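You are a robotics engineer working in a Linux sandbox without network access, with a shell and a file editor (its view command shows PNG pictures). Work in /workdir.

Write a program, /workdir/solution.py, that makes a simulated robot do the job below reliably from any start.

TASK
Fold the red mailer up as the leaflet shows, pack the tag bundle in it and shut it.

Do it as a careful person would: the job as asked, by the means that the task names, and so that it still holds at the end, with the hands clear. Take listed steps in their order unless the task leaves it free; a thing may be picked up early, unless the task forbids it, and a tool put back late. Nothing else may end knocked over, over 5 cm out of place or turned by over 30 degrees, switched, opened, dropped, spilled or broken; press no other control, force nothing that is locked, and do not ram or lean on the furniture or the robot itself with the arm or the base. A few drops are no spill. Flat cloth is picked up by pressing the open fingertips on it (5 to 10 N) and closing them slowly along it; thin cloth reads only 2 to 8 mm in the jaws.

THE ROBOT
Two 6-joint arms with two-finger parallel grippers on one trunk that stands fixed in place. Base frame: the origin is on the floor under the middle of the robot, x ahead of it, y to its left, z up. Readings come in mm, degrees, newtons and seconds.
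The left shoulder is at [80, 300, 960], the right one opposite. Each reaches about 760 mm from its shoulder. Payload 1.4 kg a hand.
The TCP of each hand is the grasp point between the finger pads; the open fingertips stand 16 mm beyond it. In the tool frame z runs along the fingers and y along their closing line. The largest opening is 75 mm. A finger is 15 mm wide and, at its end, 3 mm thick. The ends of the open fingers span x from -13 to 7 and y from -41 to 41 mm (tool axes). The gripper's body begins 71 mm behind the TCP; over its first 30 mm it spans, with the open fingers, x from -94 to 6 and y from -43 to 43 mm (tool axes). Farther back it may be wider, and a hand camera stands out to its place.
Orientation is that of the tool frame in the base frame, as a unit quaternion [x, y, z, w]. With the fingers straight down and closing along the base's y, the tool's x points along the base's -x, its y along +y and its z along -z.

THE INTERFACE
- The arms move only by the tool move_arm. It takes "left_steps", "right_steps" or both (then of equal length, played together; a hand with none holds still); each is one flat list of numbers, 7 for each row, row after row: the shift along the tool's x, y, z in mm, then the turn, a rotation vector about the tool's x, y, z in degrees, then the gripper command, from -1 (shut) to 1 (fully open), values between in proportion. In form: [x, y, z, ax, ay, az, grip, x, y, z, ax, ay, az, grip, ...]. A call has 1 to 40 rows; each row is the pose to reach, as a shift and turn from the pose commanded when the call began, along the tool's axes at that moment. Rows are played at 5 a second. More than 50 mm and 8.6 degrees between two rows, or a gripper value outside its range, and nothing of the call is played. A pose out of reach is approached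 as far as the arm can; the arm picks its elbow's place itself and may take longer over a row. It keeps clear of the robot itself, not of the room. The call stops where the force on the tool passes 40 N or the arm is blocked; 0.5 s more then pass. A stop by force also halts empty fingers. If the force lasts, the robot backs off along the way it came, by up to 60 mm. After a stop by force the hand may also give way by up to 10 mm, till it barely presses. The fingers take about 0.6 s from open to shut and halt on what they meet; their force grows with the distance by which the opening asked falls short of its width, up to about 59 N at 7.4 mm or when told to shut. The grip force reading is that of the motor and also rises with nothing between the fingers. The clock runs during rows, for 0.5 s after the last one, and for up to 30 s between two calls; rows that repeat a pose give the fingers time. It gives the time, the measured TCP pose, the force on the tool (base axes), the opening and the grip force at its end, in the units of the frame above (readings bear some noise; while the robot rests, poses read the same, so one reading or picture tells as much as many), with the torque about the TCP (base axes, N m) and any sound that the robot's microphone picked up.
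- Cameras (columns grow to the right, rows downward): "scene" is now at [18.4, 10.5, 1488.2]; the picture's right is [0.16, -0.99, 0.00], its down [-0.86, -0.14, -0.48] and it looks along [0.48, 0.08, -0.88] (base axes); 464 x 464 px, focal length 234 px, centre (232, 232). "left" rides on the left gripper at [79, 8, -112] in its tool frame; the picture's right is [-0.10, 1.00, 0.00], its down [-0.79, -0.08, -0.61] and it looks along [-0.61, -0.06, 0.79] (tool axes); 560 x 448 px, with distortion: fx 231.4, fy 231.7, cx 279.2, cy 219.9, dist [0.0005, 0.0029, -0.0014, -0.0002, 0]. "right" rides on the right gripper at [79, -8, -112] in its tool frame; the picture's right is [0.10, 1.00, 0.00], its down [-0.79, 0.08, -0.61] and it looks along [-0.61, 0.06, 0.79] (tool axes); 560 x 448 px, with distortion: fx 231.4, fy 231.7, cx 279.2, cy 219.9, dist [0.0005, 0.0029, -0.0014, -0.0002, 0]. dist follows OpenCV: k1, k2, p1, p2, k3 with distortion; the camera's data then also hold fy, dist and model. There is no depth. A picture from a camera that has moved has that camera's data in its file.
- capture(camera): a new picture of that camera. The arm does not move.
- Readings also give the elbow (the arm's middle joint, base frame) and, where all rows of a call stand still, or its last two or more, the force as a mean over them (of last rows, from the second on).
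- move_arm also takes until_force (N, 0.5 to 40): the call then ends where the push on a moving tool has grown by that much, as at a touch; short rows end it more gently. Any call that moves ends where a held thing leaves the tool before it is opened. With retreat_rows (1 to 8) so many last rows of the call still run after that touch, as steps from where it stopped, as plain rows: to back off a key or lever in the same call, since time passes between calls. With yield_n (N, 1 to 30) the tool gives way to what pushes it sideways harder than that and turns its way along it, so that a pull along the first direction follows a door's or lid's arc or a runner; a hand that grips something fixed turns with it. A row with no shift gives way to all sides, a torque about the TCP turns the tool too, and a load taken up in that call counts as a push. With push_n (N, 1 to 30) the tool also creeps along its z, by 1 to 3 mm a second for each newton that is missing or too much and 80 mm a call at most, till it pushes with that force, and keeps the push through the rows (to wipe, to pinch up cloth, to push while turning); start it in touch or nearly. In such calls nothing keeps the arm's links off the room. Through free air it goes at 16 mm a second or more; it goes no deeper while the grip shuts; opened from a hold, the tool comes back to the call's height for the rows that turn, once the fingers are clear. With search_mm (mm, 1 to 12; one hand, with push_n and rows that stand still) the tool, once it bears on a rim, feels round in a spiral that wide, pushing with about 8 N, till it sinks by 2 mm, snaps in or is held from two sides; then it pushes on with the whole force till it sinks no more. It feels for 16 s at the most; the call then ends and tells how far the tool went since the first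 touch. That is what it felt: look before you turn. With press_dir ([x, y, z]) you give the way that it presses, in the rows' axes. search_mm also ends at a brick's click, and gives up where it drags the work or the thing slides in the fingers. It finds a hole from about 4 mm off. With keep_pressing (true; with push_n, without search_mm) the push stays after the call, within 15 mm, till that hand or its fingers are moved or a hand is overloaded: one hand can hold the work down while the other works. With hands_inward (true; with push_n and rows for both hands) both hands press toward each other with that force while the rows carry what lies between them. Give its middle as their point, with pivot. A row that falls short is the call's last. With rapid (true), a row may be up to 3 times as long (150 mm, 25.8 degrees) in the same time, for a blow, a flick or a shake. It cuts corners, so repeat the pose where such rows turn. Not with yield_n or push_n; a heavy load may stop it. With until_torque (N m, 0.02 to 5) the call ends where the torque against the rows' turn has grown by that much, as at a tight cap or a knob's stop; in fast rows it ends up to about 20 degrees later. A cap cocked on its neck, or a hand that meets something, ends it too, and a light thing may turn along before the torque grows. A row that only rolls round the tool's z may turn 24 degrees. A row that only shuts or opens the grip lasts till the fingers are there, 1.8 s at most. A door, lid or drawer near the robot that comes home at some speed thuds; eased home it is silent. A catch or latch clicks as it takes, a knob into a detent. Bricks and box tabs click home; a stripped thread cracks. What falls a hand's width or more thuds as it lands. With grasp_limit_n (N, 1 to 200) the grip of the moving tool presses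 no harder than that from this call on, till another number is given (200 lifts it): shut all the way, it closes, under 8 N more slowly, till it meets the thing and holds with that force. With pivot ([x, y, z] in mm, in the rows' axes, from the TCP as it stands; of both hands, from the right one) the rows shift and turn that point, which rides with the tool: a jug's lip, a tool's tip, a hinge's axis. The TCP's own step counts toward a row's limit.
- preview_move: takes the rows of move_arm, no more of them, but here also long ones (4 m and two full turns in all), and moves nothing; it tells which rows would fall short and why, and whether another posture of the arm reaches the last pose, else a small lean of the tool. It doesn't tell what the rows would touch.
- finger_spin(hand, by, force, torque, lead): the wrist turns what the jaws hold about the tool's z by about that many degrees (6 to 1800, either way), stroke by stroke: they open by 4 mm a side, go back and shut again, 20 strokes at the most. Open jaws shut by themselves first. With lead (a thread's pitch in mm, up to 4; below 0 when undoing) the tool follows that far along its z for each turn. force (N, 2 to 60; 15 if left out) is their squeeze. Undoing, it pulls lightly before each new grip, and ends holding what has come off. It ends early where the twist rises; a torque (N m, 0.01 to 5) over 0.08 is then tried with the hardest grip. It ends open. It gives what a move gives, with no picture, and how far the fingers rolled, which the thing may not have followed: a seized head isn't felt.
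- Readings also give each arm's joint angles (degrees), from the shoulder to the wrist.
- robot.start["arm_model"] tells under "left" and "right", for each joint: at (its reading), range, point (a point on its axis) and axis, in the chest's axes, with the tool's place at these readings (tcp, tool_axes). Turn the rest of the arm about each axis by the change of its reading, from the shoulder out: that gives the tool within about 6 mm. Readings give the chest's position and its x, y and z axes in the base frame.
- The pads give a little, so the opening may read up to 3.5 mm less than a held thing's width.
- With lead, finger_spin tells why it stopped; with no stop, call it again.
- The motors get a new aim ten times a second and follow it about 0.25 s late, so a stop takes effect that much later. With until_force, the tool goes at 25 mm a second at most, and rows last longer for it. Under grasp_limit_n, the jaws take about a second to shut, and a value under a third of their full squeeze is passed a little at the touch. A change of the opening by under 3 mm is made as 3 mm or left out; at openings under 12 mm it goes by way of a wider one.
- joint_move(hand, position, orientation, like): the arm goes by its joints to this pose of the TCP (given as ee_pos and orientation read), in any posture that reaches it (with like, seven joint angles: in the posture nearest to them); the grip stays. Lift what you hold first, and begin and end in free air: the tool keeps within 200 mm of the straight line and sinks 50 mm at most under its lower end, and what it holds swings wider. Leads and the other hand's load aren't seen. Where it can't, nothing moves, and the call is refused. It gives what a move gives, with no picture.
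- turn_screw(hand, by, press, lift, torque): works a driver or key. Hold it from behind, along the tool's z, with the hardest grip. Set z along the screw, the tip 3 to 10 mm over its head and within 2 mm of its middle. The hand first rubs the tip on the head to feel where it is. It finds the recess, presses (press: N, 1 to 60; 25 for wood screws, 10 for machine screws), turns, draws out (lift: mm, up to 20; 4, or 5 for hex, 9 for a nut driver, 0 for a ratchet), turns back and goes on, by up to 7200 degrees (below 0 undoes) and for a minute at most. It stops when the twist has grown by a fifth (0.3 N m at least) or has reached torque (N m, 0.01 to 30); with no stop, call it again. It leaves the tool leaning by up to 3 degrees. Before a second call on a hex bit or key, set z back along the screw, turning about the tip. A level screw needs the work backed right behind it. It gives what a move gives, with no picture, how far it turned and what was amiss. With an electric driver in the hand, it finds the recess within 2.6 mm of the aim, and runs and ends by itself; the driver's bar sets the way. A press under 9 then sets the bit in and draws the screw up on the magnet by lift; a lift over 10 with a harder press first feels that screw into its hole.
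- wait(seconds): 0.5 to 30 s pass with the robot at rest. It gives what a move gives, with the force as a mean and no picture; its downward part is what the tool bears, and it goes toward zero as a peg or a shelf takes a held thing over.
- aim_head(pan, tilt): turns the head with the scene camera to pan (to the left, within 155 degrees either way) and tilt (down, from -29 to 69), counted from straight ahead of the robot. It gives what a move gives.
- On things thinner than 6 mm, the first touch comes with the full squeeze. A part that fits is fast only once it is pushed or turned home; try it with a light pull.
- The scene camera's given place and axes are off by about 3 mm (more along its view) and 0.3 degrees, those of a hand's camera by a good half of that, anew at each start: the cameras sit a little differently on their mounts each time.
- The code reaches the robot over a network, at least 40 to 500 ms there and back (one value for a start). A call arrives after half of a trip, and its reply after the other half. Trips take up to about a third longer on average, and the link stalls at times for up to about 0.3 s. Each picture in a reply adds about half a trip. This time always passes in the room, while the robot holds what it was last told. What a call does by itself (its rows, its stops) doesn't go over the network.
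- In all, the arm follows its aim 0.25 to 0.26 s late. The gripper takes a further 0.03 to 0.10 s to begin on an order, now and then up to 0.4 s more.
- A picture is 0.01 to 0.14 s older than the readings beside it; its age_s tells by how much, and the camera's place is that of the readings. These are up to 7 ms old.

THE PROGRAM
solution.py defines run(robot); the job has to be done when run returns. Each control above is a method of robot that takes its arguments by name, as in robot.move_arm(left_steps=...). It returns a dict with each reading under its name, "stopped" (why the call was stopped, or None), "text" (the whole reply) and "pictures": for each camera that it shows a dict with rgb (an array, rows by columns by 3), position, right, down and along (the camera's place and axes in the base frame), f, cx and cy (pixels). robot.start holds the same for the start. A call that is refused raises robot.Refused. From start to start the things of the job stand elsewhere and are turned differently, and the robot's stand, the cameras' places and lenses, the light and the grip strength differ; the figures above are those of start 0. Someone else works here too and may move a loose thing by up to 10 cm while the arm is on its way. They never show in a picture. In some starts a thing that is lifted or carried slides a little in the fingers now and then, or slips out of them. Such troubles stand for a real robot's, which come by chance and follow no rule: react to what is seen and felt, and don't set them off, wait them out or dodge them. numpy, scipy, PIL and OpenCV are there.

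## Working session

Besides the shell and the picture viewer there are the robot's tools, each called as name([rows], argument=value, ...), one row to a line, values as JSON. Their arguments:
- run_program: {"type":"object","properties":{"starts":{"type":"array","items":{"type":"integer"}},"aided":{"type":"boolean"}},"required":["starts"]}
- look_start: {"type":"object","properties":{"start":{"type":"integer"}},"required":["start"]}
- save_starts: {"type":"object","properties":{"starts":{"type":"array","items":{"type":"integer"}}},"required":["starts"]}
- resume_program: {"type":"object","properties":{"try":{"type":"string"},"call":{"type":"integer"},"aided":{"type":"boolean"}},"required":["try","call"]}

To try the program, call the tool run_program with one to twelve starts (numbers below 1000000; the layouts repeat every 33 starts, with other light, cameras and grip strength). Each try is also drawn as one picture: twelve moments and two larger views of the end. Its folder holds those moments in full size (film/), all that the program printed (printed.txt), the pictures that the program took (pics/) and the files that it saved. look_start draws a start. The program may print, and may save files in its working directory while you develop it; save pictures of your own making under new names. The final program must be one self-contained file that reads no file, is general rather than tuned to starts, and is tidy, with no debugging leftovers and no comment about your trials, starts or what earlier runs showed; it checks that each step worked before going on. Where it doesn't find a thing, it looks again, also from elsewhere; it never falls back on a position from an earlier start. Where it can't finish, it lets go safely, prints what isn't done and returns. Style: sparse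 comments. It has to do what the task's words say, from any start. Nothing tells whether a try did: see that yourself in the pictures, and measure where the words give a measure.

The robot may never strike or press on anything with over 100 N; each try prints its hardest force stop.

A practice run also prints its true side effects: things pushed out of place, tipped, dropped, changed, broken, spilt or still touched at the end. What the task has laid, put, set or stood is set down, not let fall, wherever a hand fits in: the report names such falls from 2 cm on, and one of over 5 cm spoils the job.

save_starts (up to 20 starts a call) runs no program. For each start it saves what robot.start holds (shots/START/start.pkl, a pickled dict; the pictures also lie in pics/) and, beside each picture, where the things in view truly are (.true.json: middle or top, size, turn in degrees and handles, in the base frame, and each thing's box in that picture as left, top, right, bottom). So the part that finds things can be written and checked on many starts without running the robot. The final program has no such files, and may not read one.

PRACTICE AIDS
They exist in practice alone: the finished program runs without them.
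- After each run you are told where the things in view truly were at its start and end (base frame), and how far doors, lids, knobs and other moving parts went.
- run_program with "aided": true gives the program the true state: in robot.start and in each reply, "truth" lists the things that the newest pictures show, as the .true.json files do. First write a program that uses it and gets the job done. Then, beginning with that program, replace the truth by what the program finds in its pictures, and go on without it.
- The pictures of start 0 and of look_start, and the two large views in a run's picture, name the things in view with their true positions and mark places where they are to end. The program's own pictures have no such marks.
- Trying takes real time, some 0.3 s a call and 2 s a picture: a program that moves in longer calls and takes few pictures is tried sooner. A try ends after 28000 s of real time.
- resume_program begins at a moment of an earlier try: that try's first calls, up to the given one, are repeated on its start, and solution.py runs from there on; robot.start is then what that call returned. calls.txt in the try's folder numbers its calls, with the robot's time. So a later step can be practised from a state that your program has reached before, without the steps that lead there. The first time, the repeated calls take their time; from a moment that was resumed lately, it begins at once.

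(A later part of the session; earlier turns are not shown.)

run_program(starts=[23,5,19,28,24,27,29,0,22,30,31,32], aided=true)

```text
start 23: the program ran to its end; ended at 739 s after 410 calls; force stops 0; side effects: none; picture: runs/106_start23/film.png
truly, at the start (base frame, mm): red mailer middle [500.0, 230.0, 741.0], turned -139.0 degrees; tag bundle middle [678.0, -84.0, 751.0], turned 133.0 degrees; red mailer inside top [502.0, 227.0, 742.0], turned -139.0 degrees; red mailer right front ear middle [381.0, 217.0, 741.0], turned to -0.0 degrees (shut 90.0, open 0.0); red mailer right wall top middle [401.0, 144.0, 741.0], turned to -0.0 degrees (shut 90.0, open 0.0); red mailer right inner wall middle [382.0, 128.0, 741.0], turned to -0.0 degrees (shut 90.0, open 0.0); red mailer right outer wall middle [421.0, 161.0, 741.0], turned to -0.0 degrees (shut 90.0, open 0.0); red mailer front wall middle [454.0, 282.0, 741.0], turned to 0.0 degrees (shut 90.0, open 0.0); red mailer right back ear middle [470.0, 114.0, 741.0], turned to 0.0 degrees (shut 90.0, open 0.0); red mailer back wall middle [545.0, 177.0, 741.0], turned to -0.0 degrees (shut 90.0, open 0.0); red mailer left outer wall middle [579.0, 298.0, 741.0], turned to -0.0 degrees (shut 90.0, open 0.0); red mailer right lid wing middle [523.0, 66.0, 741.0], turned to 0.0 degrees (shut 90.0, open 0.0); red mailer left wall top middle [598.0, 315.0, 741.0], turned to -0.0 degrees (shut 90.0, open 0.0); red mailer lid middle [590.0, 125.0, 741.0], turned to -0.0 degrees (shut 90.0, open 0.0); red mailer left back ear middle [618.0, 243.0, 741.0], turned to 0.0 degrees (shut 90.0, open 0.0); red mailer left inner wall middle [617.0, 331.0, 741.0], turned to 0.0 degrees (shut 90.0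, open 0.0)
truly, at the end (base frame, mm): red mailer inside top [428.0, 80.0, 742.0], turned -88.0 degrees; red mailer left wall top middle [421.0, 159.0, 788.0], turned to 93.3 degrees (shut 90.0, open 0.0); red mailer left outer wall middle [421.0, 161.0, 765.0], turned to 89.4 degrees (shut 90.0, open 0.0); red mailer left inner wall middle [422.0, 156.0, 765.0], turned to 85.8 degrees (shut 90.0, open 0.0); red mailer left lid wing middle [421.0, 153.0, 769.0], turned to 89.1 degrees (shut 90.0, open 0.0)
truly, parts that move: red mailer right front ear turns from 90 (shut) to 0 (open) degrees: -0 at the start, -1 to 92.7 on the way, 90.1 at the end; red mailer right wall top turns from 90 (shut) to 0 (open) degrees: -0 at the start, -0 to 101.9 on the way, 92.7 at the end; red mailer right inner wall turns from 90 (shut) to 0 (open) degrees: -0 at the start, -0 to 111.5 on the way, 86.4 at the end; red mailer right outer wall turns from 90 (shut) to 0 (open) degrees: -0 at the start, -3 to 90.6 on the way, 89.4 at the end; red mailer front wall turns from 90 (shut) to 0 (open) degrees: 0 at the start, 0 to 91.3 on the way, 89.3 at the end; red mailer right back ear turns from 90 (shut) to 0 (open) degrees: 0 at the start, -2.7 to 90.1 on the way, 89.9 at the end; red mailer back wall turns from 90 (shut) to 0 (open) degrees: -0 at the start, -0 to 139.5 on the way, 91.1 at the end; red mailer left outer wall turns from 90 (shut) to 0 (open) degrees: -0 at the start, -0.1 to 90.6 on the way, 89.4 at the end

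start 5: the program ran to its end; ended at 874 s after 450 calls; force stops 0; side effects: none; picture: runs/106_start5/film.png
truly, at the start (base frame, mm): red mailer middle [536.0, 289.0, 741.0], turned 25.0 degrees; tag bundle middle [541.0, 38.0, 751.0], turned 135.0 degrees; red mailer inside top [534.0, 292.0, 742.0], turned 25.0 degrees; red mailer left lid wing middle [396.0, 377.0, 741.0], turned to 0.0 degrees (shut 90.0, open 0.0); red mailer left back ear middle [419.0, 309.0, 741.0], turned to 0.0 degrees (shut 90.0, open 0.0); red mailer left inner wall middle [395.0, 223.0, 741.0], turned to -0.0 degrees (shut 90.0, open 0.0); red mailer left wall top middle [418.0, 234.0, 741.0], turned to -0.0 degrees (shut 90.0, open 0.0); red mailer left outer wall middle [441.0, 245.0, 741.0], turned to -0.0 degrees (shut 90.0, open 0.0); red mailer lid middle [478.0, 414.0, 741.0], turned to -0.0 degrees (shut 90.0, open 0.0); red mailer tuck flap middle [450.0, 473.0, 741.0], turned to -0.0 degrees (shut 90.0, open 0.0); red mailer back wall middle [506.0, 352.0, 741.0], turned to -0.0 degrees (shut 90.0, open 0.0); red mailer left front ear middle [476.0, 186.0, 741.0], turned to -0.0 degrees (shut 90.0, open 0.0); red mailer right lid wing middle [558.0, 453.0, 741.0], turned to 0.0 degrees (shut 90.0, open 0.0); red mailer front wall middle [565.0, 226.0, 741.0], turned to 0.0 degrees (shut 90.0, open 0.0); red mailer right back ear middle [596.0, 391.0, 741.0], turned to 0.0 degrees (shut 90.0, open 0.0); red mailer right outer wall middle [631.0, 333.0, 741.0], turned to -0.0 degrees (shut 90.0, open 0.0)
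truly, at the end (base frame, mm): red mailer middle [509.0, 88.0, 741.0], turned -102.0 degrees; tag bundle middle [499.0, 88.0, 753.0], turned 80.0 degrees
truly, parts that move: red mailer left lid wing turns from 90 (shut) to 0 (open) degrees: 0 at the start, 0 to 158.3 on the way, 91.1 at the end; red mailer left back ear turns from 90 (shut) to 0 (open) degrees: 0 at the start, -4.5 to 98.6 on the way, 89.4 at the end; red mailer left inner wall turns from 90 (shut) to 0 (open) degrees: -0 at the start, -0 to 111.8 on the way, 87.1 at the end; red mailer left wall top turns from 90 (shut) to 0 (open) degrees: -0 at the start, -0 to 102.9 on the way, 92.1 at the end; red mailer left outer wall turns from 90 (shut) to 0 (open) degrees: -0 at the start, -0.3 to 90.6 on the way, 89.4 at the end; red mailer lid turns from 90 (shut) to 0 (open) degrees: -0 at the start, -45.2 to 87.5 on the way, 53.8 at the end; red mailer tuck flap turns from 90 (shut) to 0 (open) degrees: -0 at the start, -0 to 100.7 on the way, 41.5 at the end; red mailer back wall turns from 90 (shut) to 0 (open) degrees: -0 at the start, -0 to 140.6 on the way, 91.2 at the end

start 19: the program ran to its end; ended at 769 s after 392 calls; force stops 0; side effects: none; picture: runs/106_start19/film.png
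truly, at the start (base frame, mm): red mailer middle [458.0, 193.0, 741.0], turned -116.0 degrees; tag bundle middle [717.0, -10.0, 751.0], turned 155.0 degrees; red mailer inside top [462.0, 192.0, 742.0], turned -116.0 degrees; red mailer front wall middle [396.0, 223.0, 741.0], turned to 0.0 degrees (shut 90.0, open 0.0); red mailer right front ear middle [355.0, 134.0, 741.0], turned to -0.0 degrees (shut 90.0, open 0.0); red mailer left front ear middle [439.0, 311.0, 741.0], turned to -0.0 degrees (shut 90.0, open 0.0); red mailer right outer wall middle [413.0, 99.0, 741.0], turned to -0.0 degrees (shut 90.0, open 0.0); red mailer right wall top middle [402.0, 76.0, 741.0], turned to -0.0 degrees (shut 90.0, open 0.0); red mailer left outer wall middle [503.0, 287.0, 741.0], turned to -0.0 degrees (shut 90.0, open 0.0); red mailer right inner wall middle [391.0, 53.0, 741.0], turned to 0.0 degrees (shut 90.0, open 0.0); red mailer left wall top middle [514.0, 311.0, 741.0], turned to -0.0 degrees (shut 90.0, open 0.0); red mailer back wall middle [521.0, 163.0, 741.0], turned to -0.0 degrees (shut 90.0, open 0.0); red mailer left inner wall middle [525.0, 333.0, 741.0], turned to 0.0 degrees (shut 90.0, open 0.0); red mailer right back ear middle [477.0, 76.0, 741.0], turned to 0.0 degrees (shut 90.0, open 0.0); red mailer left back ear middle [561.0, 252.0, 741.0], turned to 0.0 degrees (shut 90.0, open 0.0); red mailer lid middle [582.0, 134.0, 741.0], turned to -0.0 degrees (shut 90.0, open 0.0)
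truly, at the end (base frame, mm): red mailer inside top [410.0, 100.0, 742.0], turned -90.0 degrees; red mailer left wall top middle [405.0, 179.0, 788.0], turned to 92.3 degrees (shut 90.0, open 0.0); red mailer left outer wall middle [405.0, 181.0, 765.0], turned to 89.4 degrees (shut 90.0, open 0.0); red mailer left lid wing middle [405.0, 173.0, 769.0], turned to 89.1 degrees (shut 90.0, open 0.0); red mailer left inner wall middle [405.0, 176.0, 765.0], turned to 86.8 degrees (shut 90.0, open 0.0)
truly, parts that move: red mailer front wall turns from 90 (shut) to 0 (open) degrees: 0 at the start, 0 to 90.2 on the way, 89.3 at the end; red mailer right front ear turns from 90 (shut) to 0 (open) degrees: -0 at the start, -1.2 to 91.1 on the way, 90.1 at the end; red mailer left front ear turns from 90 (shut) to 0 (open) degrees: -0 at the start, -1.2 to 94.4 on the way, 89.4 at the end; red mailer right outer wall turns from 90 (shut) to 0 (open) degrees: -0 at the start, -6.3 to 90.5 on the way, 89.4 at the end; red mailer right wall top turns from 90 (shut) to 0 (open) degrees: -0 at the start, -0 to 103 on the way, 95.7 at the end; red mailer left outer wall turns from 90 (shut) to 0 (open) degrees: -0 at the start, -1.2 to 90.6 on the way, 89.4 at the end; red mailer right inner wall turns from 90 (shut) to 0 (open) degrees: 0 at the start, 0 to 112.8 on the way, 83.4 at the end; red mailer left wall top turns from 90 (shut) to 0 (open) degrees: -0 at the start, -0 to 103 on the way, 92.3 at the end

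start 28: the program ran to its end; ended at 913 s after 441 calls; force stops 0; side effects: none; picture: runs/106_start28/film.png
truly, at the start (base frame, mm): red mailer middle [471.0, 118.0, 741.0], turned -132.0 degrees; tag bundle middle [630.0, -123.0, 751.0], turned -115.0 degrees; red mailer inside top [474.0, 116.0, 742.0], turned -132.0 degrees; red mailer front wall middle [419.0, 165.0, 741.0], turned to 0.0 degrees (shut 90.0, open 0.0); red mailer right front ear middle [355.0, 91.0, 741.0], turned to -0.0 degrees (shut 90.0, open 0.0); red mailer left front ear middle [486.0, 237.0, 741.0], turned to -0.0 degrees (shut 90.0, open 0.0); red mailer right inner wall middle [367.0, 3.0, 741.0], turned to 0.0 degrees (shut 90.0, open 0.0); red mailer right outer wall middle [401.0, 41.0, 741.0], turned to -0.0 degrees (shut 90.0, open 0.0); red mailer right wall top middle [383.0, 22.0, 741.0], turned to -0.0 degrees (shut 90.0, open 0.0); red mailer left outer wall middle [540.0, 196.0, 741.0], turned to -0.0 degrees (shut 90.0, open 0.0); red mailer right back ear middle [456.0, 0.0, 741.0], turned to 0.0 degrees (shut 90.0, open 0.0); red mailer left wall top middle [558.0, 215.0, 741.0], turned to -0.0 degrees (shut 90.0, open 0.0); red mailer back wall middle [522.0, 72.0, 741.0], turned to -0.0 degrees (shut 90.0, open 0.0); red mailer left inner wall middle [575.0, 234.0, 741.0], turned to 0.0 degrees (shut 90.0, open 0.0); red mailer right lid wing middle [514.0, -41.0, 741.0], turned to 0.0 degrees (shut 90.0, open 0.0); red mailer left back ear middle [586.0, 146.0, 741.0], turned to 0.0 degrees (shut 90.0, open 0.0)
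truly, at the end (base frame, mm): red mailer middle [484.0, 57.0, 741.0], turned -108.0 degrees; tag bundle middle [474.0, 60.0, 753.0], turned -106.0 degrees
truly, parts that move: red mailer front wall turns from 90 (shut) to 0 (open) degrees: 0 at the start, 0 to 92.5 on the way, 90.8 at the end; red mailer right front ear turns from 90 (shut) to 0 (open) degrees: -0 at the start, -1.2 to 90.2 on the way, 89.7 at the end; red mailer left front ear turns from 90 (shut) to 0 (open) degrees: -0 at the start, -1.2 to 97.2 on the way, 89.4 at the end; red mailer right inner wall turns from 90 (shut) to 0 (open) degrees: 0 at the start, 0 to 109.8 on the way, 86.5 at the end; red mailer right outer wall turns from 90 (shut) to 0 (open) degrees: -0 at the start, -5.1 to 90.6 on the way, 89.4 at the end; red mailer right wall top turns from 90 (shut) to 0 (open) degrees: -0 at the start, -0 to 99.4 on the way, 92.6 at the end; red mailer left outer wall turns from 90 (shut) to 0 (open) degrees: -0 at the start, -0.1 to 90.6 on the way, 89.4 at the end; red mailer right back ear turns from 90 (shut) to 0 (open) degrees: 0 at the start, -4 to 90.2 on the way, 89.9 at the end

start 24: the program ran to its end; ended at 835 s after 481 calls; force stops 0; side effects: none; picture: runs/106_start24/film.png
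truly, at the start (base frame, mm): red mailer middle [335.0, 23.0, 741.0], turned -57.0 degrees; tag bundle middle [492.0, -140.0, 751.0], turned -151.0 degrees; red mailer inside top [339.0, 25.0, 742.0], turned -57.0 degrees; red mailer left back ear middle [338.0, 142.0, 741.0], turned to 0.0 degrees (shut 90.0, open 0.0); red mailer left lid wing middle [402.0, 174.0, 741.0], turned to 0.0 degrees (shut 90.0, open 0.0); red mailer left outer wall middle [278.0, 110.0, 741.0], turned to -0.0 degrees (shut 90.0, open 0.0); red mailer left wall top middle [263.0, 131.0, 741.0], turned to -0.0 degrees (shut 90.0, open 0.0); red mailer left inner wall middle [250.0, 152.0, 741.0], turned to -0.0 degrees (shut 90.0, open 0.0); red mailer back wall middle [393.0, 61.0, 741.0], turned to -0.0 degrees (shut 90.0, open 0.0); red mailer lid middle [450.0, 99.0, 741.0], turned to -0.0 degrees (shut 90.0, open 0.0); red mailer tuck flap middle [505.0, 135.0, 741.0], turned to -0.0 degrees (shut 90.0, open 0.0); red mailer left front ear middle [225.0, 67.0, 741.0], turned to -0.0 degrees (shut 90.0, open 0.0); red mailer front wall middle [278.0, -15.0, 741.0], turned to 0.0 degrees (shut 90.0, open 0.0); red mailer right lid wing middle [501.0, 25.0, 741.0], turned to 0.0 degrees (shut 90.0, open 0.0); red mailer right back ear middle [446.0, -22.0, 741.0], turned to 0.0 degrees (shut 90.0, open 0.0); red mailer right outer wall middle [393.0, -64.0, 741.0], turned to -0.0 degrees (shut 90.0, open 0.0)
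truly, at the end (base frame, mm): red mailer inside top [417.0, 78.0, 742.0], turned -89.0 degrees; red mailer left wall top middle [411.0, 156.0, 788.0], turned to 92.8 degrees (shut 90.0, open 0.0); red mailer left outer wall middle [411.0, 159.0, 765.0], turned to 89.4 degrees (shut 90.0, open 0.0); red mailer left inner wall middle [411.0, 154.0, 765.0], turned to 86.3 degrees (shut 90.0, open 0.0); red mailer left lid wing middle [411.0, 150.0, 769.0], turned to 91.3 degrees (shut 90.0, open 0.0)
truly, parts that move: red mailer left back ear turns from 90 (shut) to 0 (open) degrees: 0 at the start, -4.1 to 92.1 on the way, 89.4 at the end; red mailer left lid wing turns from 90 (shut) to 0 (open) degrees: 0 at the start, 0 to 159.3 on the way, 91.3 at the end; red mailer left outer wall turns from 90 (shut) to 0 (open) degrees: -0 at the start, -0 to 90.6 on the way, 89.4 at the end; red mailer left wall top turns from 90 (shut) to 0 (open) degrees: -0 at the start, -0.1 to 103 on the way, 92.8 at the end; red mailer left inner wall turns from 90 (shut) to 0 (open) degrees: -0 at the start, -0 to 112 on the way, 86.3 at the end; red mailer back wall turns from 90 (shut) to 0 (open) degrees: -0 at the start, -0 to 140.4 on the way, 91.1 at the end; red mailer lid turns from 90 (shut) to 0 (open) degrees: -0 at the start, -44.7 to 91.5 on the way, 91.5 at the end; red mailer tuck flap turns from 90 (shut) to 0 (open) degrees: -0 at the start, -0 to 105.9 on the way, 87.9 at the end

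start 27: the program ran to its end; ended at 1008 s after 450 calls; force stops 0; side effects: none; picture: runs/106_start27/film.png
truly, at the start (base frame, mm): red mailer middle [359.0, 238.0, 741.0], turned -46.0 degrees; tag bundle middle [430.0, -114.0, 751.0], turned 21.0 degrees; red mailer inside top [362.0, 241.0, 742.0], turned -46.0 degrees; red mailer left back ear middle [341.0, 356.0, 741.0], turned to 0.0 degrees (shut 90.0, open 0.0); red mailer left lid wing middle [398.0, 399.0, 741.0], turned to 0.0 degrees (shut 90.0, open 0.0); red mailer left outer wall middle [287.0, 314.0, 741.0], turned to -0.0 degrees (shut 90.0, open 0.0); red mailer left wall top middle [269.0, 332.0, 741.0], turned to -0.0 degrees (shut 90.0, open 0.0); red mailer back wall middle [409.0, 286.0, 741.0], turned to -0.0 degrees (shut 90.0, open 0.0); red mailer left inner wall middle [252.0, 351.0, 741.0], turned to -0.0 degrees (shut 90.0, open 0.0); red mailer lid middle [459.0, 333.0, 741.0], turned to -0.0 degrees (shut 90.0, open 0.0); red mailer left front ear middle [243.0, 262.0, 741.0], turned to -0.0 degrees (shut 90.0, open 0.0); red mailer tuck flap middle [506.0, 378.0, 741.0], turned to -0.0 degrees (shut 90.0, open 0.0); red mailer right front ear middle [378.0, 121.0, 741.0], turned to -0.0 degrees (shut 90.0, open 0.0); red mailer front wall middle [309.0, 190.0, 741.0], turned to 0.0 degrees (shut 90.0, open 0.0); red mailer right back ear middle [476.0, 214.0, 741.0], turned to 0.0 degrees (shut 90.0, open 0.0); red mailer right lid wing middle [522.0, 270.0, 741.0], turned to 0.0 degrees (shut 90.0, open 0.0)
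truly, at the end (base frame, mm): red mailer middle [482.0, 44.0, 741.0], turned -116.0 degrees; tag bundle middle [474.0, 53.0, 753.0], turned 67.0 degrees
truly, parts that move: red mailer left back ear turns from 90 (shut) to 0 (open) degrees: 0 at the start, -4 to 97.3 on the way, 89.4 at the end; red mailer left lid wing turns from 90 (shut) to 0 (open) degrees: 0 at the start, -0.2 to 159.5 on the way, 92.4 at the end; red mailer left outer wall turns from 90 (shut) to 0 (open) degrees: -0 at the start, -0 to 90.6 on the way, 89.4 at the end; red mailer left wall top turns from 90 (shut) to 0 (open) degrees: -0 at the start, -0 to 102.9 on the way, 93.5 at the end; red mailer back wall turns from 90 (shut) to 0 (open) degrees: -0 at the start, -0 to 140.2 on the way, 91.1 at the end; red mailer left inner wall turns from 90 (shut) to 0 (open) degrees: -0 at the start, -0 to 108.6 on the way, 85.6 at the end; red mailer lid turns from 90 (shut) to 0 (open) degrees: -0 at the start, -44.5 to 87.5 on the way, 53.8 at the end; red mailer left front ear turns from 90 (shut) to 0 (open) degrees: -0 at the start, -0 to 99.9 on the way, 89.4 at the end

start 29: the program ran to its end; ended at 876 s after 417 calls; force stops 0; side effects: none; picture: runs/106_start29/film.png
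truly, at the start (base frame, mm): red mailer middle [463.0, 235.0, 741.0], turned 177.0 degrees; tag bundle middle [509.0, -85.0, 751.0], turned 156.0 degrees; red mailer inside top [462.0, 231.0, 742.0], turned 177.0 degrees; red mailer right inner wall middle [307.0, 243.0, 741.0], turned to 0.0 degrees (shut 90.0, open 0.0); red mailer right wall top middle [332.0, 242.0, 741.0], turned to -0.0 degrees (shut 90.0, open 0.0); red mailer right front ear middle [368.0, 308.0, 741.0], turned to -0.0 degrees (shut 90.0, open 0.0); red mailer right outer wall middle [358.0, 241.0, 741.0], turned to -0.0 degrees (shut 90.0, open 0.0); red mailer right back ear middle [361.0, 173.0, 741.0], turned to 0.0 degrees (shut 90.0, open 0.0); red mailer front wall middle [466.0, 304.0, 741.0], turned to 0.0 degrees (shut 90.0, open 0.0); red mailer back wall middle [459.0, 166.0, 741.0], turned to -0.0 degrees (shut 90.0, open 0.0); red mailer right lid wing middle [366.0, 101.0, 741.0], turned to 0.0 degrees (shut 90.0, open 0.0); red mailer lid middle [456.0, 98.0, 741.0], turned to -0.0 degrees (shut 90.0, open 0.0); red mailer left front ear middle [564.0, 298.0, 741.0], turned to -0.0 degrees (shut 90.0, open 0.0); red mailer left outer wall middle [567.0, 230.0, 741.0], turned to -0.0 degrees (shut 90.0, open 0.0); red mailer left back ear middle [557.0, 163.0, 741.0], turned to 0.0 degrees (shut 90.0, open 0.0); red mailer left wall top middle [593.0, 229.0, 741.0], turned to -0.0 degrees (shut 90.0, open 0.0)
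truly, at the end (base frame, mm): red mailer inside top [399.0, 77.0, 742.0], turned -85.0 degrees; red mailer left wall top middle [388.0, 155.0, 788.0], turned to 92.6 degrees (shut 90.0, open 0.0); red mailer left outer wall middle [388.0, 157.0, 765.0], turned to 89.4 degrees (shut 90.0, open 0.0); red mailer left inner wall middle [389.0, 152.0, 765.0], turned to 86.5 degrees (shut 90.0, open 0.0); red mailer left lid wing middle [388.0, 148.0, 769.0], turned to 92.9 degrees (shut 90.0, open 0.0)
truly, parts that move: red mailer right inner wall turns from 90 (shut) to 0 (open) degrees: 0 at the start, 0 to 115.7 on the way, 86.9 at the end; red mailer right wall top turns from 90 (shut) to 0 (open) degrees: -0 at the start, -0 to 93.6 on the way, 92.2 at the end; red mailer right front ear turns from 90 (shut) to 0 (open) degrees: -0 at the start, -1.3 to 90.3 on the way, 90.1 at the end; red mailer right outer wall turns from 90 (shut) to 0 (open) degrees: -0 at the start, -4.6 to 90.6 on the way, 89.4 at the end; red mailer right back ear turns from 90 (shut) to 0 (open) degrees: 0 at the start, -2.7 to 90.3 on the way, 90 at the end; red mailer front wall turns from 90 (shut) to 0 (open) degrees: 0 at the start, 0 to 91.7 on the way, 89.4 at the end; red mailer back wall turns from 90 (shut) to 0 (open) degrees: -0 at the start, -0.1 to 139.5 on the way, 91.1 at the end; red mailer right lid wing turns from 90 (shut) to 0 (open) degrees: 0 at the start, 0 to 158.4 on the way, 91.9 at the end

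start 0: the program ran to its end; ended at 871 s after 423 calls; force stops 0; side effects: none; picture: runs/106_start0/film.png
truly, at the start (base frame, mm): red mailer middle [353.0, 194.0, 741.0], turned -73.0 degrees; tag bundle middle [480.0, -62.0, 751.0], turned -123.0 degrees; red mailer inside top [357.0, 195.0, 742.0], turned -73.0 degrees; red mailer left wall top middle [316.0, 319.0, 741.0], turned to -0.0 degrees (shut 90.0, open 0.0); red mailer left outer wall middle [323.0, 294.0, 741.0], turned to -0.0 degrees (shut 90.0, open 0.0); red mailer left inner wall middle [308.0, 343.0, 741.0], turned to 0.0 degrees (shut 90.0, open 0.0); red mailer left front ear middle [260.0, 268.0, 741.0], turned to -0.0 degrees (shut 90.0, open 0.0); red mailer left back ear middle [390.0, 307.0, 741.0], turned to 0.0 degrees (shut 90.0, open 0.0); red mailer front wall middle [287.0, 174.0, 741.0], turned to 0.0 degrees (shut 90.0, open 0.0); red mailer back wall middle [420.0, 214.0, 741.0], turned to -0.0 degrees (shut 90.0, open 0.0); red mailer left lid wing middle [461.0, 320.0, 741.0], turned to 0.0 degrees (shut 90.0, open 0.0); red mailer lid middle [485.0, 234.0, 741.0], turned to -0.0 degrees (shut 90.0, open 0.0); red mailer right front ear middle [317.0, 81.0, 741.0], turned to -0.0 degrees (shut 90.0, open 0.0); red mailer right outer wall middle [383.0, 94.0, 741.0], turned to -0.0 degrees (shut 90.0, open 0.0); red mailer right back ear middle [446.0, 120.0, 741.0], turned to 0.0 degrees (shut 90.0, open 0.0); red mailer right wall top middle [391.0, 69.0, 741.0], turned to -0.0 degrees (shut 90.0, open 0.0)
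truly, at the end (base frame, mm): red mailer inside top [422.0, 73.0, 742.0], turned -89.0 degrees; red mailer left wall top middle [417.0, 152.0, 788.0], turned to 92.4 degrees (shut 90.0, open 0.0); red mailer left outer wall middle [417.0, 154.0, 765.0], turned to 89.4 degrees (shut 90.0, open 0.0); red mailer left inner wall middle [417.0, 149.0, 765.0], turned to 86.7 degrees (shut 90.0, open 0.0); red mailer left lid wing middle [416.0, 145.0, 769.0], turned to 90.6 degrees (shut 90.0, open 0.0)
truly, parts that move: red mailer left wall top turns from 90 (shut) to 0 (open) degrees: -0 at the start, -0 to 102.7 on the way, 92.4 at the end; red mailer left outer wall turns from 90 (shut) to 0 (open) degrees: -0 at the start, -0.6 to 90.6 on the way, 89.4 at the end; red mailer left inner wall turns from 90 (shut) to 0 (open) degrees: 0 at the start, 0 to 112.4 on the way, 86.7 at the end; red mailer left front ear turns from 90 (shut) to 0 (open) degrees: -0 at the start, -1.4 to 99.7 on the way, 89.4 at the end; red mailer left back ear turns from 90 (shut) to 0 (open) degrees: 0 at the start, -3.9 to 98.3 on the way, 89.4 at the end; red mailer front wall turns from 90 (shut) to 0 (open) degrees: 0 at the start, 0 to 91.7 on the way, 89.3 at the end; red mailer back wall turns from 90 (shut) to 0 (open) degrees: -0 at the start, -0 to 140.3 on the way, 91.1 at the end; red mailer left lid wing turns from 90 (shut) to 0 (open) degrees: 0 at the start, -0.2 to 158.8 on the way, 90.6 at the end

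start 22: the program ran to its end; ended at 827 s after 462 calls; force stops 0; side effects: none; picture: runs/106_start22/film.png
truly, at the start (base frame, mm): red mailer middle [501.0, 202.0, 741.0], turned -86.0 degrees; tag bundle middle [656.0, 15.0, 751.0], turned -73.0 degrees; red mailer inside top [505.0, 202.0, 742.0], turned -86.0 degrees; red mailer front wall middle [432.0, 198.0, 741.0], turned to 0.0 degrees (shut 90.0, open 0.0); red mailer left front ear middle [427.0, 295.0, 741.0], turned to -0.0 degrees (shut 90.0, open 0.0); red mailer right front ear middle [440.0, 100.0, 741.0], turned to -0.0 degrees (shut 90.0, open 0.0); red mailer left outer wall middle [495.0, 306.0, 741.0], turned to -0.0 degrees (shut 90.0, open 0.0); red mailer right outer wall middle [508.0, 98.0, 741.0], turned to -0.0 degrees (shut 90.0, open 0.0); red mailer right wall top middle [510.0, 72.0, 741.0], turned to -0.0 degrees (shut 90.0, open 0.0); red mailer left inner wall middle [491.0, 357.0, 741.0], turned to 0.0 degrees (shut 90.0, open 0.0); red mailer right inner wall middle [511.0, 47.0, 741.0], turned to 0.0 degrees (shut 90.0, open 0.0); red mailer back wall middle [571.0, 207.0, 741.0], turned to -0.0 degrees (shut 90.0, open 0.0); red mailer left back ear middle [563.0, 304.0, 741.0], turned to 0.0 degrees (shut 90.0, open 0.0); red mailer right back ear middle [575.0, 109.0, 741.0], turned to 0.0 degrees (shut 90.0, open 0.0)
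truly, at the end (base frame, mm): red mailer inside top [427.0, 113.0, 742.0], turned -86.0 degrees; red mailer left wall top middle [418.0, 192.0, 788.0], turned to 92.4 degrees (shut 90.0, open 0.0); red mailer left outer wall middle [418.0, 194.0, 765.0], turned to 89.4 degrees (shut 90.0, open 0.0); red mailer left inner wall middle [418.0, 189.0, 765.0], turned to 86.7 degrees (shut 90.0, open 0.0); red mailer left lid wing middle [418.0, 185.0, 769.0], turned to 89.6 degrees (shut 90.0, open 0.0)
truly, parts that move: red mailer front wall turns from 90 (shut) to 0 (open) degrees: 0 at the start, 0 to 92.4 on the way, 89.3 at the end; red mailer left front ear turns from 90 (shut) to 0 (open) degrees: -0 at the start, -1.3 to 157.7 on the way, 89.4 at the end; red mailer right front ear turns from 90 (shut) to 0 (open) degrees: -0 at the start, -1.3 to 90.1 on the way, 89.5 at the end; red mailer left outer wall turns from 90 (shut) to 0 (open) degrees: -0 at the start, -1 to 90.6 on the way, 89.4 at the end; red mailer right outer wall turns from 90 (shut) to 0 (open) degrees: -0 at the start, -3.8 to 90.6 on the way, 89.4 at the end; red mailer right wall top turns from 90 (shut) to 0 (open) degrees: -0 at the start, -0 to 97.2 on the way, 95.8 at the end; red mailer left inner wall turns from 90 (shut) to 0 (open) degrees: 0 at the start, 0 to 113 on the way, 86.7 at the end; red mailer right inner wall turns from 90 (shut) to 0 (open) degrees: 0 at the start, 0 to 111.8 on the way, 83.3 at the end

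start 30: the program ran to its end; ended at 921 s after 475 calls; force stops 0; side effects: none; picture: runs/106_start30/film.png
truly, at the start (base frame, mm): red mailer middle [498.0, 155.0, 741.0], turned -83.0 degrees; tag bundle middle [572.0, -93.0, 751.0], turned 93.0 degrees; red mailer inside top [502.0, 155.0, 742.0], turned -83.0 degrees; red mailer left front ear middle [420.0, 244.0, 741.0], turned to -0.0 degrees (shut 90.0, open 0.0); red mailer front wall middle [430.0, 147.0, 741.0], turned to -0.0 degrees (shut 90.0, open 0.0); red mailer left outer wall middle [487.0, 259.0, 741.0], turned to -0.0 degrees (shut 90.0, open 0.0); red mailer left wall top middle [484.0, 284.0, 741.0], turned to 0.0 degrees (shut 90.0, open 0.0); red mailer left inner wall middle [481.0, 309.0, 741.0], turned to 0.0 degrees (shut 90.0, open 0.0); red mailer left back ear middle [555.0, 260.0, 741.0], turned to 0.0 degrees (shut 90.0, open 0.0); red mailer right front ear middle [442.0, 50.0, 741.0], turned to -0.0 degrees (shut 90.0, open 0.0); red mailer back wall middle [568.0, 163.0, 741.0], turned to -0.0 degrees (shut 90.0, open 0.0); red mailer right outer wall middle [510.0, 51.0, 741.0], turned to -0.0 degrees (shut 90.0, open 0.0); red mailer left lid wing middle [627.0, 259.0, 741.0], turned to 0.0 degrees (shut 90.0, open 0.0); red mailer right wall top middle [513.0, 25.0, 741.0], turned to -0.0 degrees (shut 90.0, open 0.0); red mailer right back ear middle [577.0, 65.0, 741.0], turned to 0.0 degrees (shut 90.0, open 0.0); red mailer lid middle [635.0, 171.0, 741.0], turned to -0.0 degrees (shut 90.0, open 0.0)
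truly, at the end (base frame, mm): red mailer middle [549.0, 52.0, 741.0], turned -118.0 degrees; tag bundle middle [540.0, 51.0, 753.0], turned 64.0 degrees; red mailer inside top [553.0, 50.0, 742.0], turned -118.0 degrees
truly, parts that move: red mailer left front ear turns from 90 (shut) to 0 (open) degrees: -0 at the start, -1.1 to 103.1 on the way, 89.4 at the end; red mailer front wall turns from 90 (shut) to 0 (open) degrees: -0 at the start, -0 to 92.5 on the way, 90.8 at the end; red mailer left outer wall turns from 90 (shut) to 0 (open) degrees: -0 at the start, -0.1 to 90.6 on the way, 89.4 at the end; red mailer left wall top turns from 90 (shut) to 0 (open) degrees: 0 at the start, 0 to 102.6 on the way, 93.8 at the end; red mailer left inner wall turns from 90 (shut) to 0 (open) degrees: 0 at the start, 0 to 109.1 on the way, 85.3 at the end; red mailer left back ear turns from 90 (shut) to 0 (open) degrees: 0 at the start, -3 to 99.4 on the way, 89.4 at the end; red mailer right front ear turns from 90 (shut) to 0 (open) degrees: -0 at the start, -1.1 to 90.1 on the way, 90 at the end; red mailer back wall turns from 90 (shut) to 0 (open) degrees: -0 at the start, -0.1 to 139.7 on the way, 91.1 at the end

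start 31: the program ran to its end; ended at 967 s after 445 calls; force stops 0; side effects: none; picture: runs/106_start31/film.png
truly, at the start (base frame, mm): red mailer middle [425.0, 91.0, 741.0], turned -78.0 degrees; tag bundle middle [543.0, -61.0, 751.0], turned 91.0 degrees; red mailer inside top [429.0, 92.0, 742.0], turned -78.0 degrees; red mailer left front ear middle [339.0, 173.0, 741.0], turned to -0.0 degrees (shut 90.0, open 0.0); red mailer front wall middle [358.0, 77.0, 741.0], turned to 0.0 degrees (shut 90.0, open 0.0); red mailer left outer wall middle [403.0, 193.0, 741.0], turned to -0.0 degrees (shut 90.0, open 0.0); red mailer left wall top middle [398.0, 218.0, 741.0], turned to -0.0 degrees (shut 90.0, open 0.0); red mailer left inner wall middle [393.0, 243.0, 741.0], turned to 0.0 degrees (shut 90.0, open 0.0); red mailer left back ear middle [471.0, 201.0, 741.0], turned to 0.0 degrees (shut 90.0, open 0.0); red mailer right front ear middle [379.0, -19.0, 741.0], turned to -0.0 degrees (shut 90.0, open 0.0); red mailer back wall middle [493.0, 106.0, 741.0], turned to -0.0 degrees (shut 90.0, open 0.0); red mailer right outer wall middle [447.0, -11.0, 741.0], turned to -0.0 degrees (shut 90.0, open 0.0); red mailer left lid wing middle [543.0, 207.0, 741.0], turned to 0.0 degrees (shut 90.0, open 0.0); red mailer right wall top middle [452.0, -36.0, 741.0], turned to -0.0 degrees (shut 90.0, open 0.0); red mailer right back ear middle [512.0, 9.0, 741.0], turned to 0.0 degrees (shut 90.0, open 0.0); red mailer lid middle [560.0, 120.0, 741.0], turned to -0.0 degrees (shut 90.0, open 0.0)
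truly, at the end (base frame, mm): red mailer middle [479.0, 53.0, 741.0], turned -103.0 degrees; tag bundle middle [467.0, 55.0, 753.0], turned 78.0 degrees
truly, parts that move: red mailer left front ear turns from 90 (shut) to 0 (open) degrees: -0 at the start, -1.1 to 97.2 on the way, 89.4 at the end; red mailer front wall turns from 90 (shut) to 0 (open) degrees: 0 at the start, 0 to 91.7 on the way, 90.8 at the end; red mailer left outer wall turns from 90 (shut) to 0 (open) degrees: -0 at the start, -0.1 to 90.6 on the way, 89.4 at the end; red mailer left wall top turns from 90 (shut) to 0 (open) degrees: -0 at the start, -0 to 102.8 on the way, 92.6 at the end; red mailer left inner wall turns from 90 (shut) to 0 (open) degrees: 0 at the start, 0 to 110.3 on the way, 86.5 at the end; red mailer left back ear turns from 90 (shut) to 0 (open) degrees: 0 at the start, -3.5 to 105 on the way, 89.4 at the end; red mailer right front ear turns from 90 (shut) to 0 (open) degrees: -0 at the start, -1.1 to 90.6 on the way, 90.1 at the end; red mailer back wall turns from 90 (shut) to 0 (open) degrees: -0 at the start, -0 to 139.9 on the way, 91.1 at the end

start 32: the program ran to its end; ended at 711 s after 358 calls; force stops 0; side effects: none; picture: runs/106_start32/film.png
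truly, at the start (base frame, mm): red mailer middle [454.0, 115.0, 741.0], turned 7.0 degrees; tag bundle middle [408.0, -133.0, 751.0], turned -107.0 degrees; red mailer inside top [453.0, 119.0, 742.0], turned 7.0 degrees; red mailer left lid wing middle [348.0, 242.0, 741.0], turned to 0.0 degrees (shut 90.0, open 0.0); red mailer left back ear middle [348.0, 170.0, 741.0], turned to 0.0 degrees (shut 90.0, open 0.0); red mailer lid middle [437.0, 252.0, 741.0], turned to -0.0 degrees (shut 90.0, open 0.0); red mailer back wall middle [445.0, 184.0, 741.0], turned to -0.0 degrees (shut 90.0, open 0.0); red mailer tuck flap middle [429.0, 316.0, 741.0], turned to -0.0 degrees (shut 90.0, open 0.0); red mailer left outer wall middle [350.0, 102.0, 741.0], turned to -0.0 degrees (shut 90.0, open 0.0); red mailer left wall top middle [325.0, 99.0, 741.0], turned to -0.0 degrees (shut 90.0, open 0.0); red mailer left inner wall middle [300.0, 96.0, 741.0], turned to 0.0 degrees (shut 90.0, open 0.0); red mailer right lid wing middle [525.0, 264.0, 741.0], turned to 0.0 degrees (shut 90.0, open 0.0); red mailer right back ear middle [543.0, 194.0, 741.0], turned to 0.0 degrees (shut 90.0, open 0.0); red mailer left front ear middle [365.0, 36.0, 741.0], turned to -0.0 degrees (shut 90.0, open 0.0); red mailer front wall middle [463.0, 46.0, 741.0], turned to 0.0 degrees (shut 90.0, open 0.0); red mailer right outer wall middle [558.0, 128.0, 741.0], turned to -0.0 degrees (shut 90.0, open 0.0)
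truly, at the end (base frame, mm): red mailer inside top [420.0, 78.0, 742.0], turned -89.0 degrees; red mailer left wall top middle [414.0, 157.0, 788.0], turned to 93.1 degrees (shut 90.0, open 0.0); red mailer left outer wall middle [414.0, 159.0, 765.0], turned to 89.4 degrees (shut 90.0, open 0.0); red mailer left inner wall middle [414.0, 154.0, 765.0], turned to 86.0 degrees (shut 90.0, open 0.0); red mailer left lid wing middle [414.0, 151.0, 769.0], turned to 89.2 degrees (shut 90.0, open 0.0)
truly, parts that move: red mailer left lid wing turns from 90 (shut) to 0 (open) degrees: 0 at the start, 0 to 168.5 on the way, 89.2 at the end; red mailer left back ear turns from 90 (shut) to 0 (open) degrees: 0 at the start, -4.8 to 100.2 on the way, 89.4 at the end; red mailer lid turns from 90 (shut) to 0 (open) degrees: -0 at the start, -44.6 to 91.5 on the way, 91.5 at the end; red mailer back wall turns from 90 (shut) to 0 (open) degrees: -0 at the start, -0.1 to 140.7 on the way, 91.1 at the end; red mailer tuck flap turns from 90 (shut) to 0 (open) degrees: -0 at the start, -0 to 102.7 on the way, 87.9 at the end; red mailer left outer wall turns from 90 (shut) to 0 (open) degrees: -0 at the start, -0.1 to 90.5 on the way, 89.4 at the end; red mailer left wall top turns from 90 (shut) to 0 (open) degrees: -0 at the start, -0 to 102.9 on the way, 93.1 at the end; red mailer left inner wall turns from 90 (shut) to 0 (open) degrees: 0 at the start, 0 to 109.5 on the way, 86 at the end
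```

```bash
cd /workdir
for d in runs/106_*; do echo "$d: $(tail -2 $d/out.txt | head -1 | cut -c1-40) T=$(grep -c Trouble $d/out.txt)"; sed '/== 10/,$d' $d/out.txt | grep -A1 Trouble | cut -c1-150| head -4;  grep inspect_lid $d/out.txt | head -1 | cut -c1-120; done; sed -n '/== 10/,$p' runs/106_start5/out.txt | cut -c1-150 | head -30
```

```text
runs/106_start0: The mailer is packed and shut. T=1
Trouble: the arm stopped: stopped in row 6 (right hand): the held thing left the tool; the commanded pose is now the measured one
    304 take:659 < play:644 < together:681 < go:671 < carry_bundle:1309 < pack:1963 < attempt:1999 [ 19.8 488.6 298.7 412.5 144.3 224.7  67.   33.8 14
 417 inspect_lid sl [418.  73. -89.] e[-0.2  0.1  0.2] 0.98/493 lid=84/92 tuck=91
runs/106_start19: The mailer is packed and shut. T=0
 386 inspect_lid sl [406.  97. -90.] e[ 0.8 -0.7  0. ] 0.95/507 lid=84/92 tuck=89 Ri=90/83
runs/106_start22: The mailer is packed and shut. T=0
 456 inspect_lid sl [418. 118. -86.] e[ 0.7 -0.1  0.1] 0.95/467 lid=90 tuck=88 Ri=90/83
runs/106_start23: The mailer is packed and shut. T=0
 404 inspect_lid sl [425.  78. -88.] e[0.6 0.6 0.1] 0.95/486 lid=84/92 tuck=89
runs/106_start24: The mailer is packed and shut. T=2
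Trouble: the front wall doesn't lift
    149 front_wall:1629 < attempt:1999 [ 21.   72.7  34.6  38.8  14.3  77.3  26.   21.8 229.4]
--
Trouble: the front and back walls don't come upright
 475 inspect_lid sl [409.  76. -88.] e[ 0.  -0.4  0. ] 0.96/444 lid=90 tuck=88
runs/106_start27: Not done: shutting the lid T=0
 394 inspect_lid sl [425.  75. -95.] e[0.7 0.1 0.4] 0.97/408 lid=54 tuck=44
runs/106_start28: Not done: shutting the lid T=0
 385 inspect_lid sl [426.  79. -88.] e[-0.6 -0.5  0.1] 0.92/433 lid=54 tuck=46
runs/106_start29: The mailer is packed and shut. T=0
 411 inspect_lid sl [397.  76. -85.] e[ 0.1 -0.2  0.1] 0.97/531 lid=84/92 tuck=89
runs/106_start30: Not done: shutting the lid T=0
 419 inspect_lid sl [489.  79. -92.] e[1.  0.  0.1] 0.95/487 lid=53 tuck=45
runs/106_start31: Not done: shutting the lid T=0
 389 inspect_lid sl [423.  74. -89.] e[-0.7  0.2 -0.1] 0.94/456 lid=54 tuck=46
runs/106_start32: The mailer is packed and shut. T=0
 352 inspect_lid sl [414.  81. -89.] e[0.3 0.4 0.1] 0.94/475 lid=84/92 tuck=92
runs/106_start5: Not done: shutting the lid T=0
 394 inspect_lid sl [447.  99. -86.] e[ 0.5 -0.9  0.1] 0.92/448 lid=54 tuck=42
== 10 shutting the lid call 369 t=674 cpu=29
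 372 steady sr [430.  99. -88.] e[-0.8 -0.3 -0.1] 0.97/450 lid=-8 tuck=1
 375 steady sr [431.  99. -88.] e[ 0.1 -0.2  0.2] 0.98/423 lid=-9 tuck=3
 382 fold_tuck slr [431.  98. -88.] e[-0.2 -0.9 -0.3] 0.93/498 lid=-6 tuck=47
 394 inspect_lid sl [447.  99. -86.] e[ 0.5 -0.9  0.1] 0.92/448 lid=54 tuck=42
 398 inspect_lid sr [448. 100. -86.] e[ 0.7  0.1 -0.2] 0.90/501 lid=54 tuck=60/41
 411 inspect_lid sl [471.  99. -87.] e[ 0.4 -0.4 -0.1] 0.97/448 lid=54 tuck=42
 415 inspect_lid sr [471.  99. -88.] e[ 0.6 -0.4 -0.3] 0.92/509 lid=53 tuck=75/41
 428 inspect_lid sl [492.  94. -93.] e[ 0.4 -0.3  0.1] 0.97/444 lid=54 tuck=43
 432 inspect_lid sr [492.  94. -93.] e[ 0.4 -0.3 -0. ] 0.91/457 lid=54 tuck=58/42
 445 inspect_lid sl [ 510.   85. -102.] e[ 0.4 -0.2  0.1] 0.97/450 lid=54 tuck=42
 449 inspect_lid sr [ 511.   84. -102.] e[ 0.7 -1.5 -0.2] 0.91/508 lid=54 tuck=65/42
Not done: shutting the lid
== end call 450 t=874 cpu=36
```

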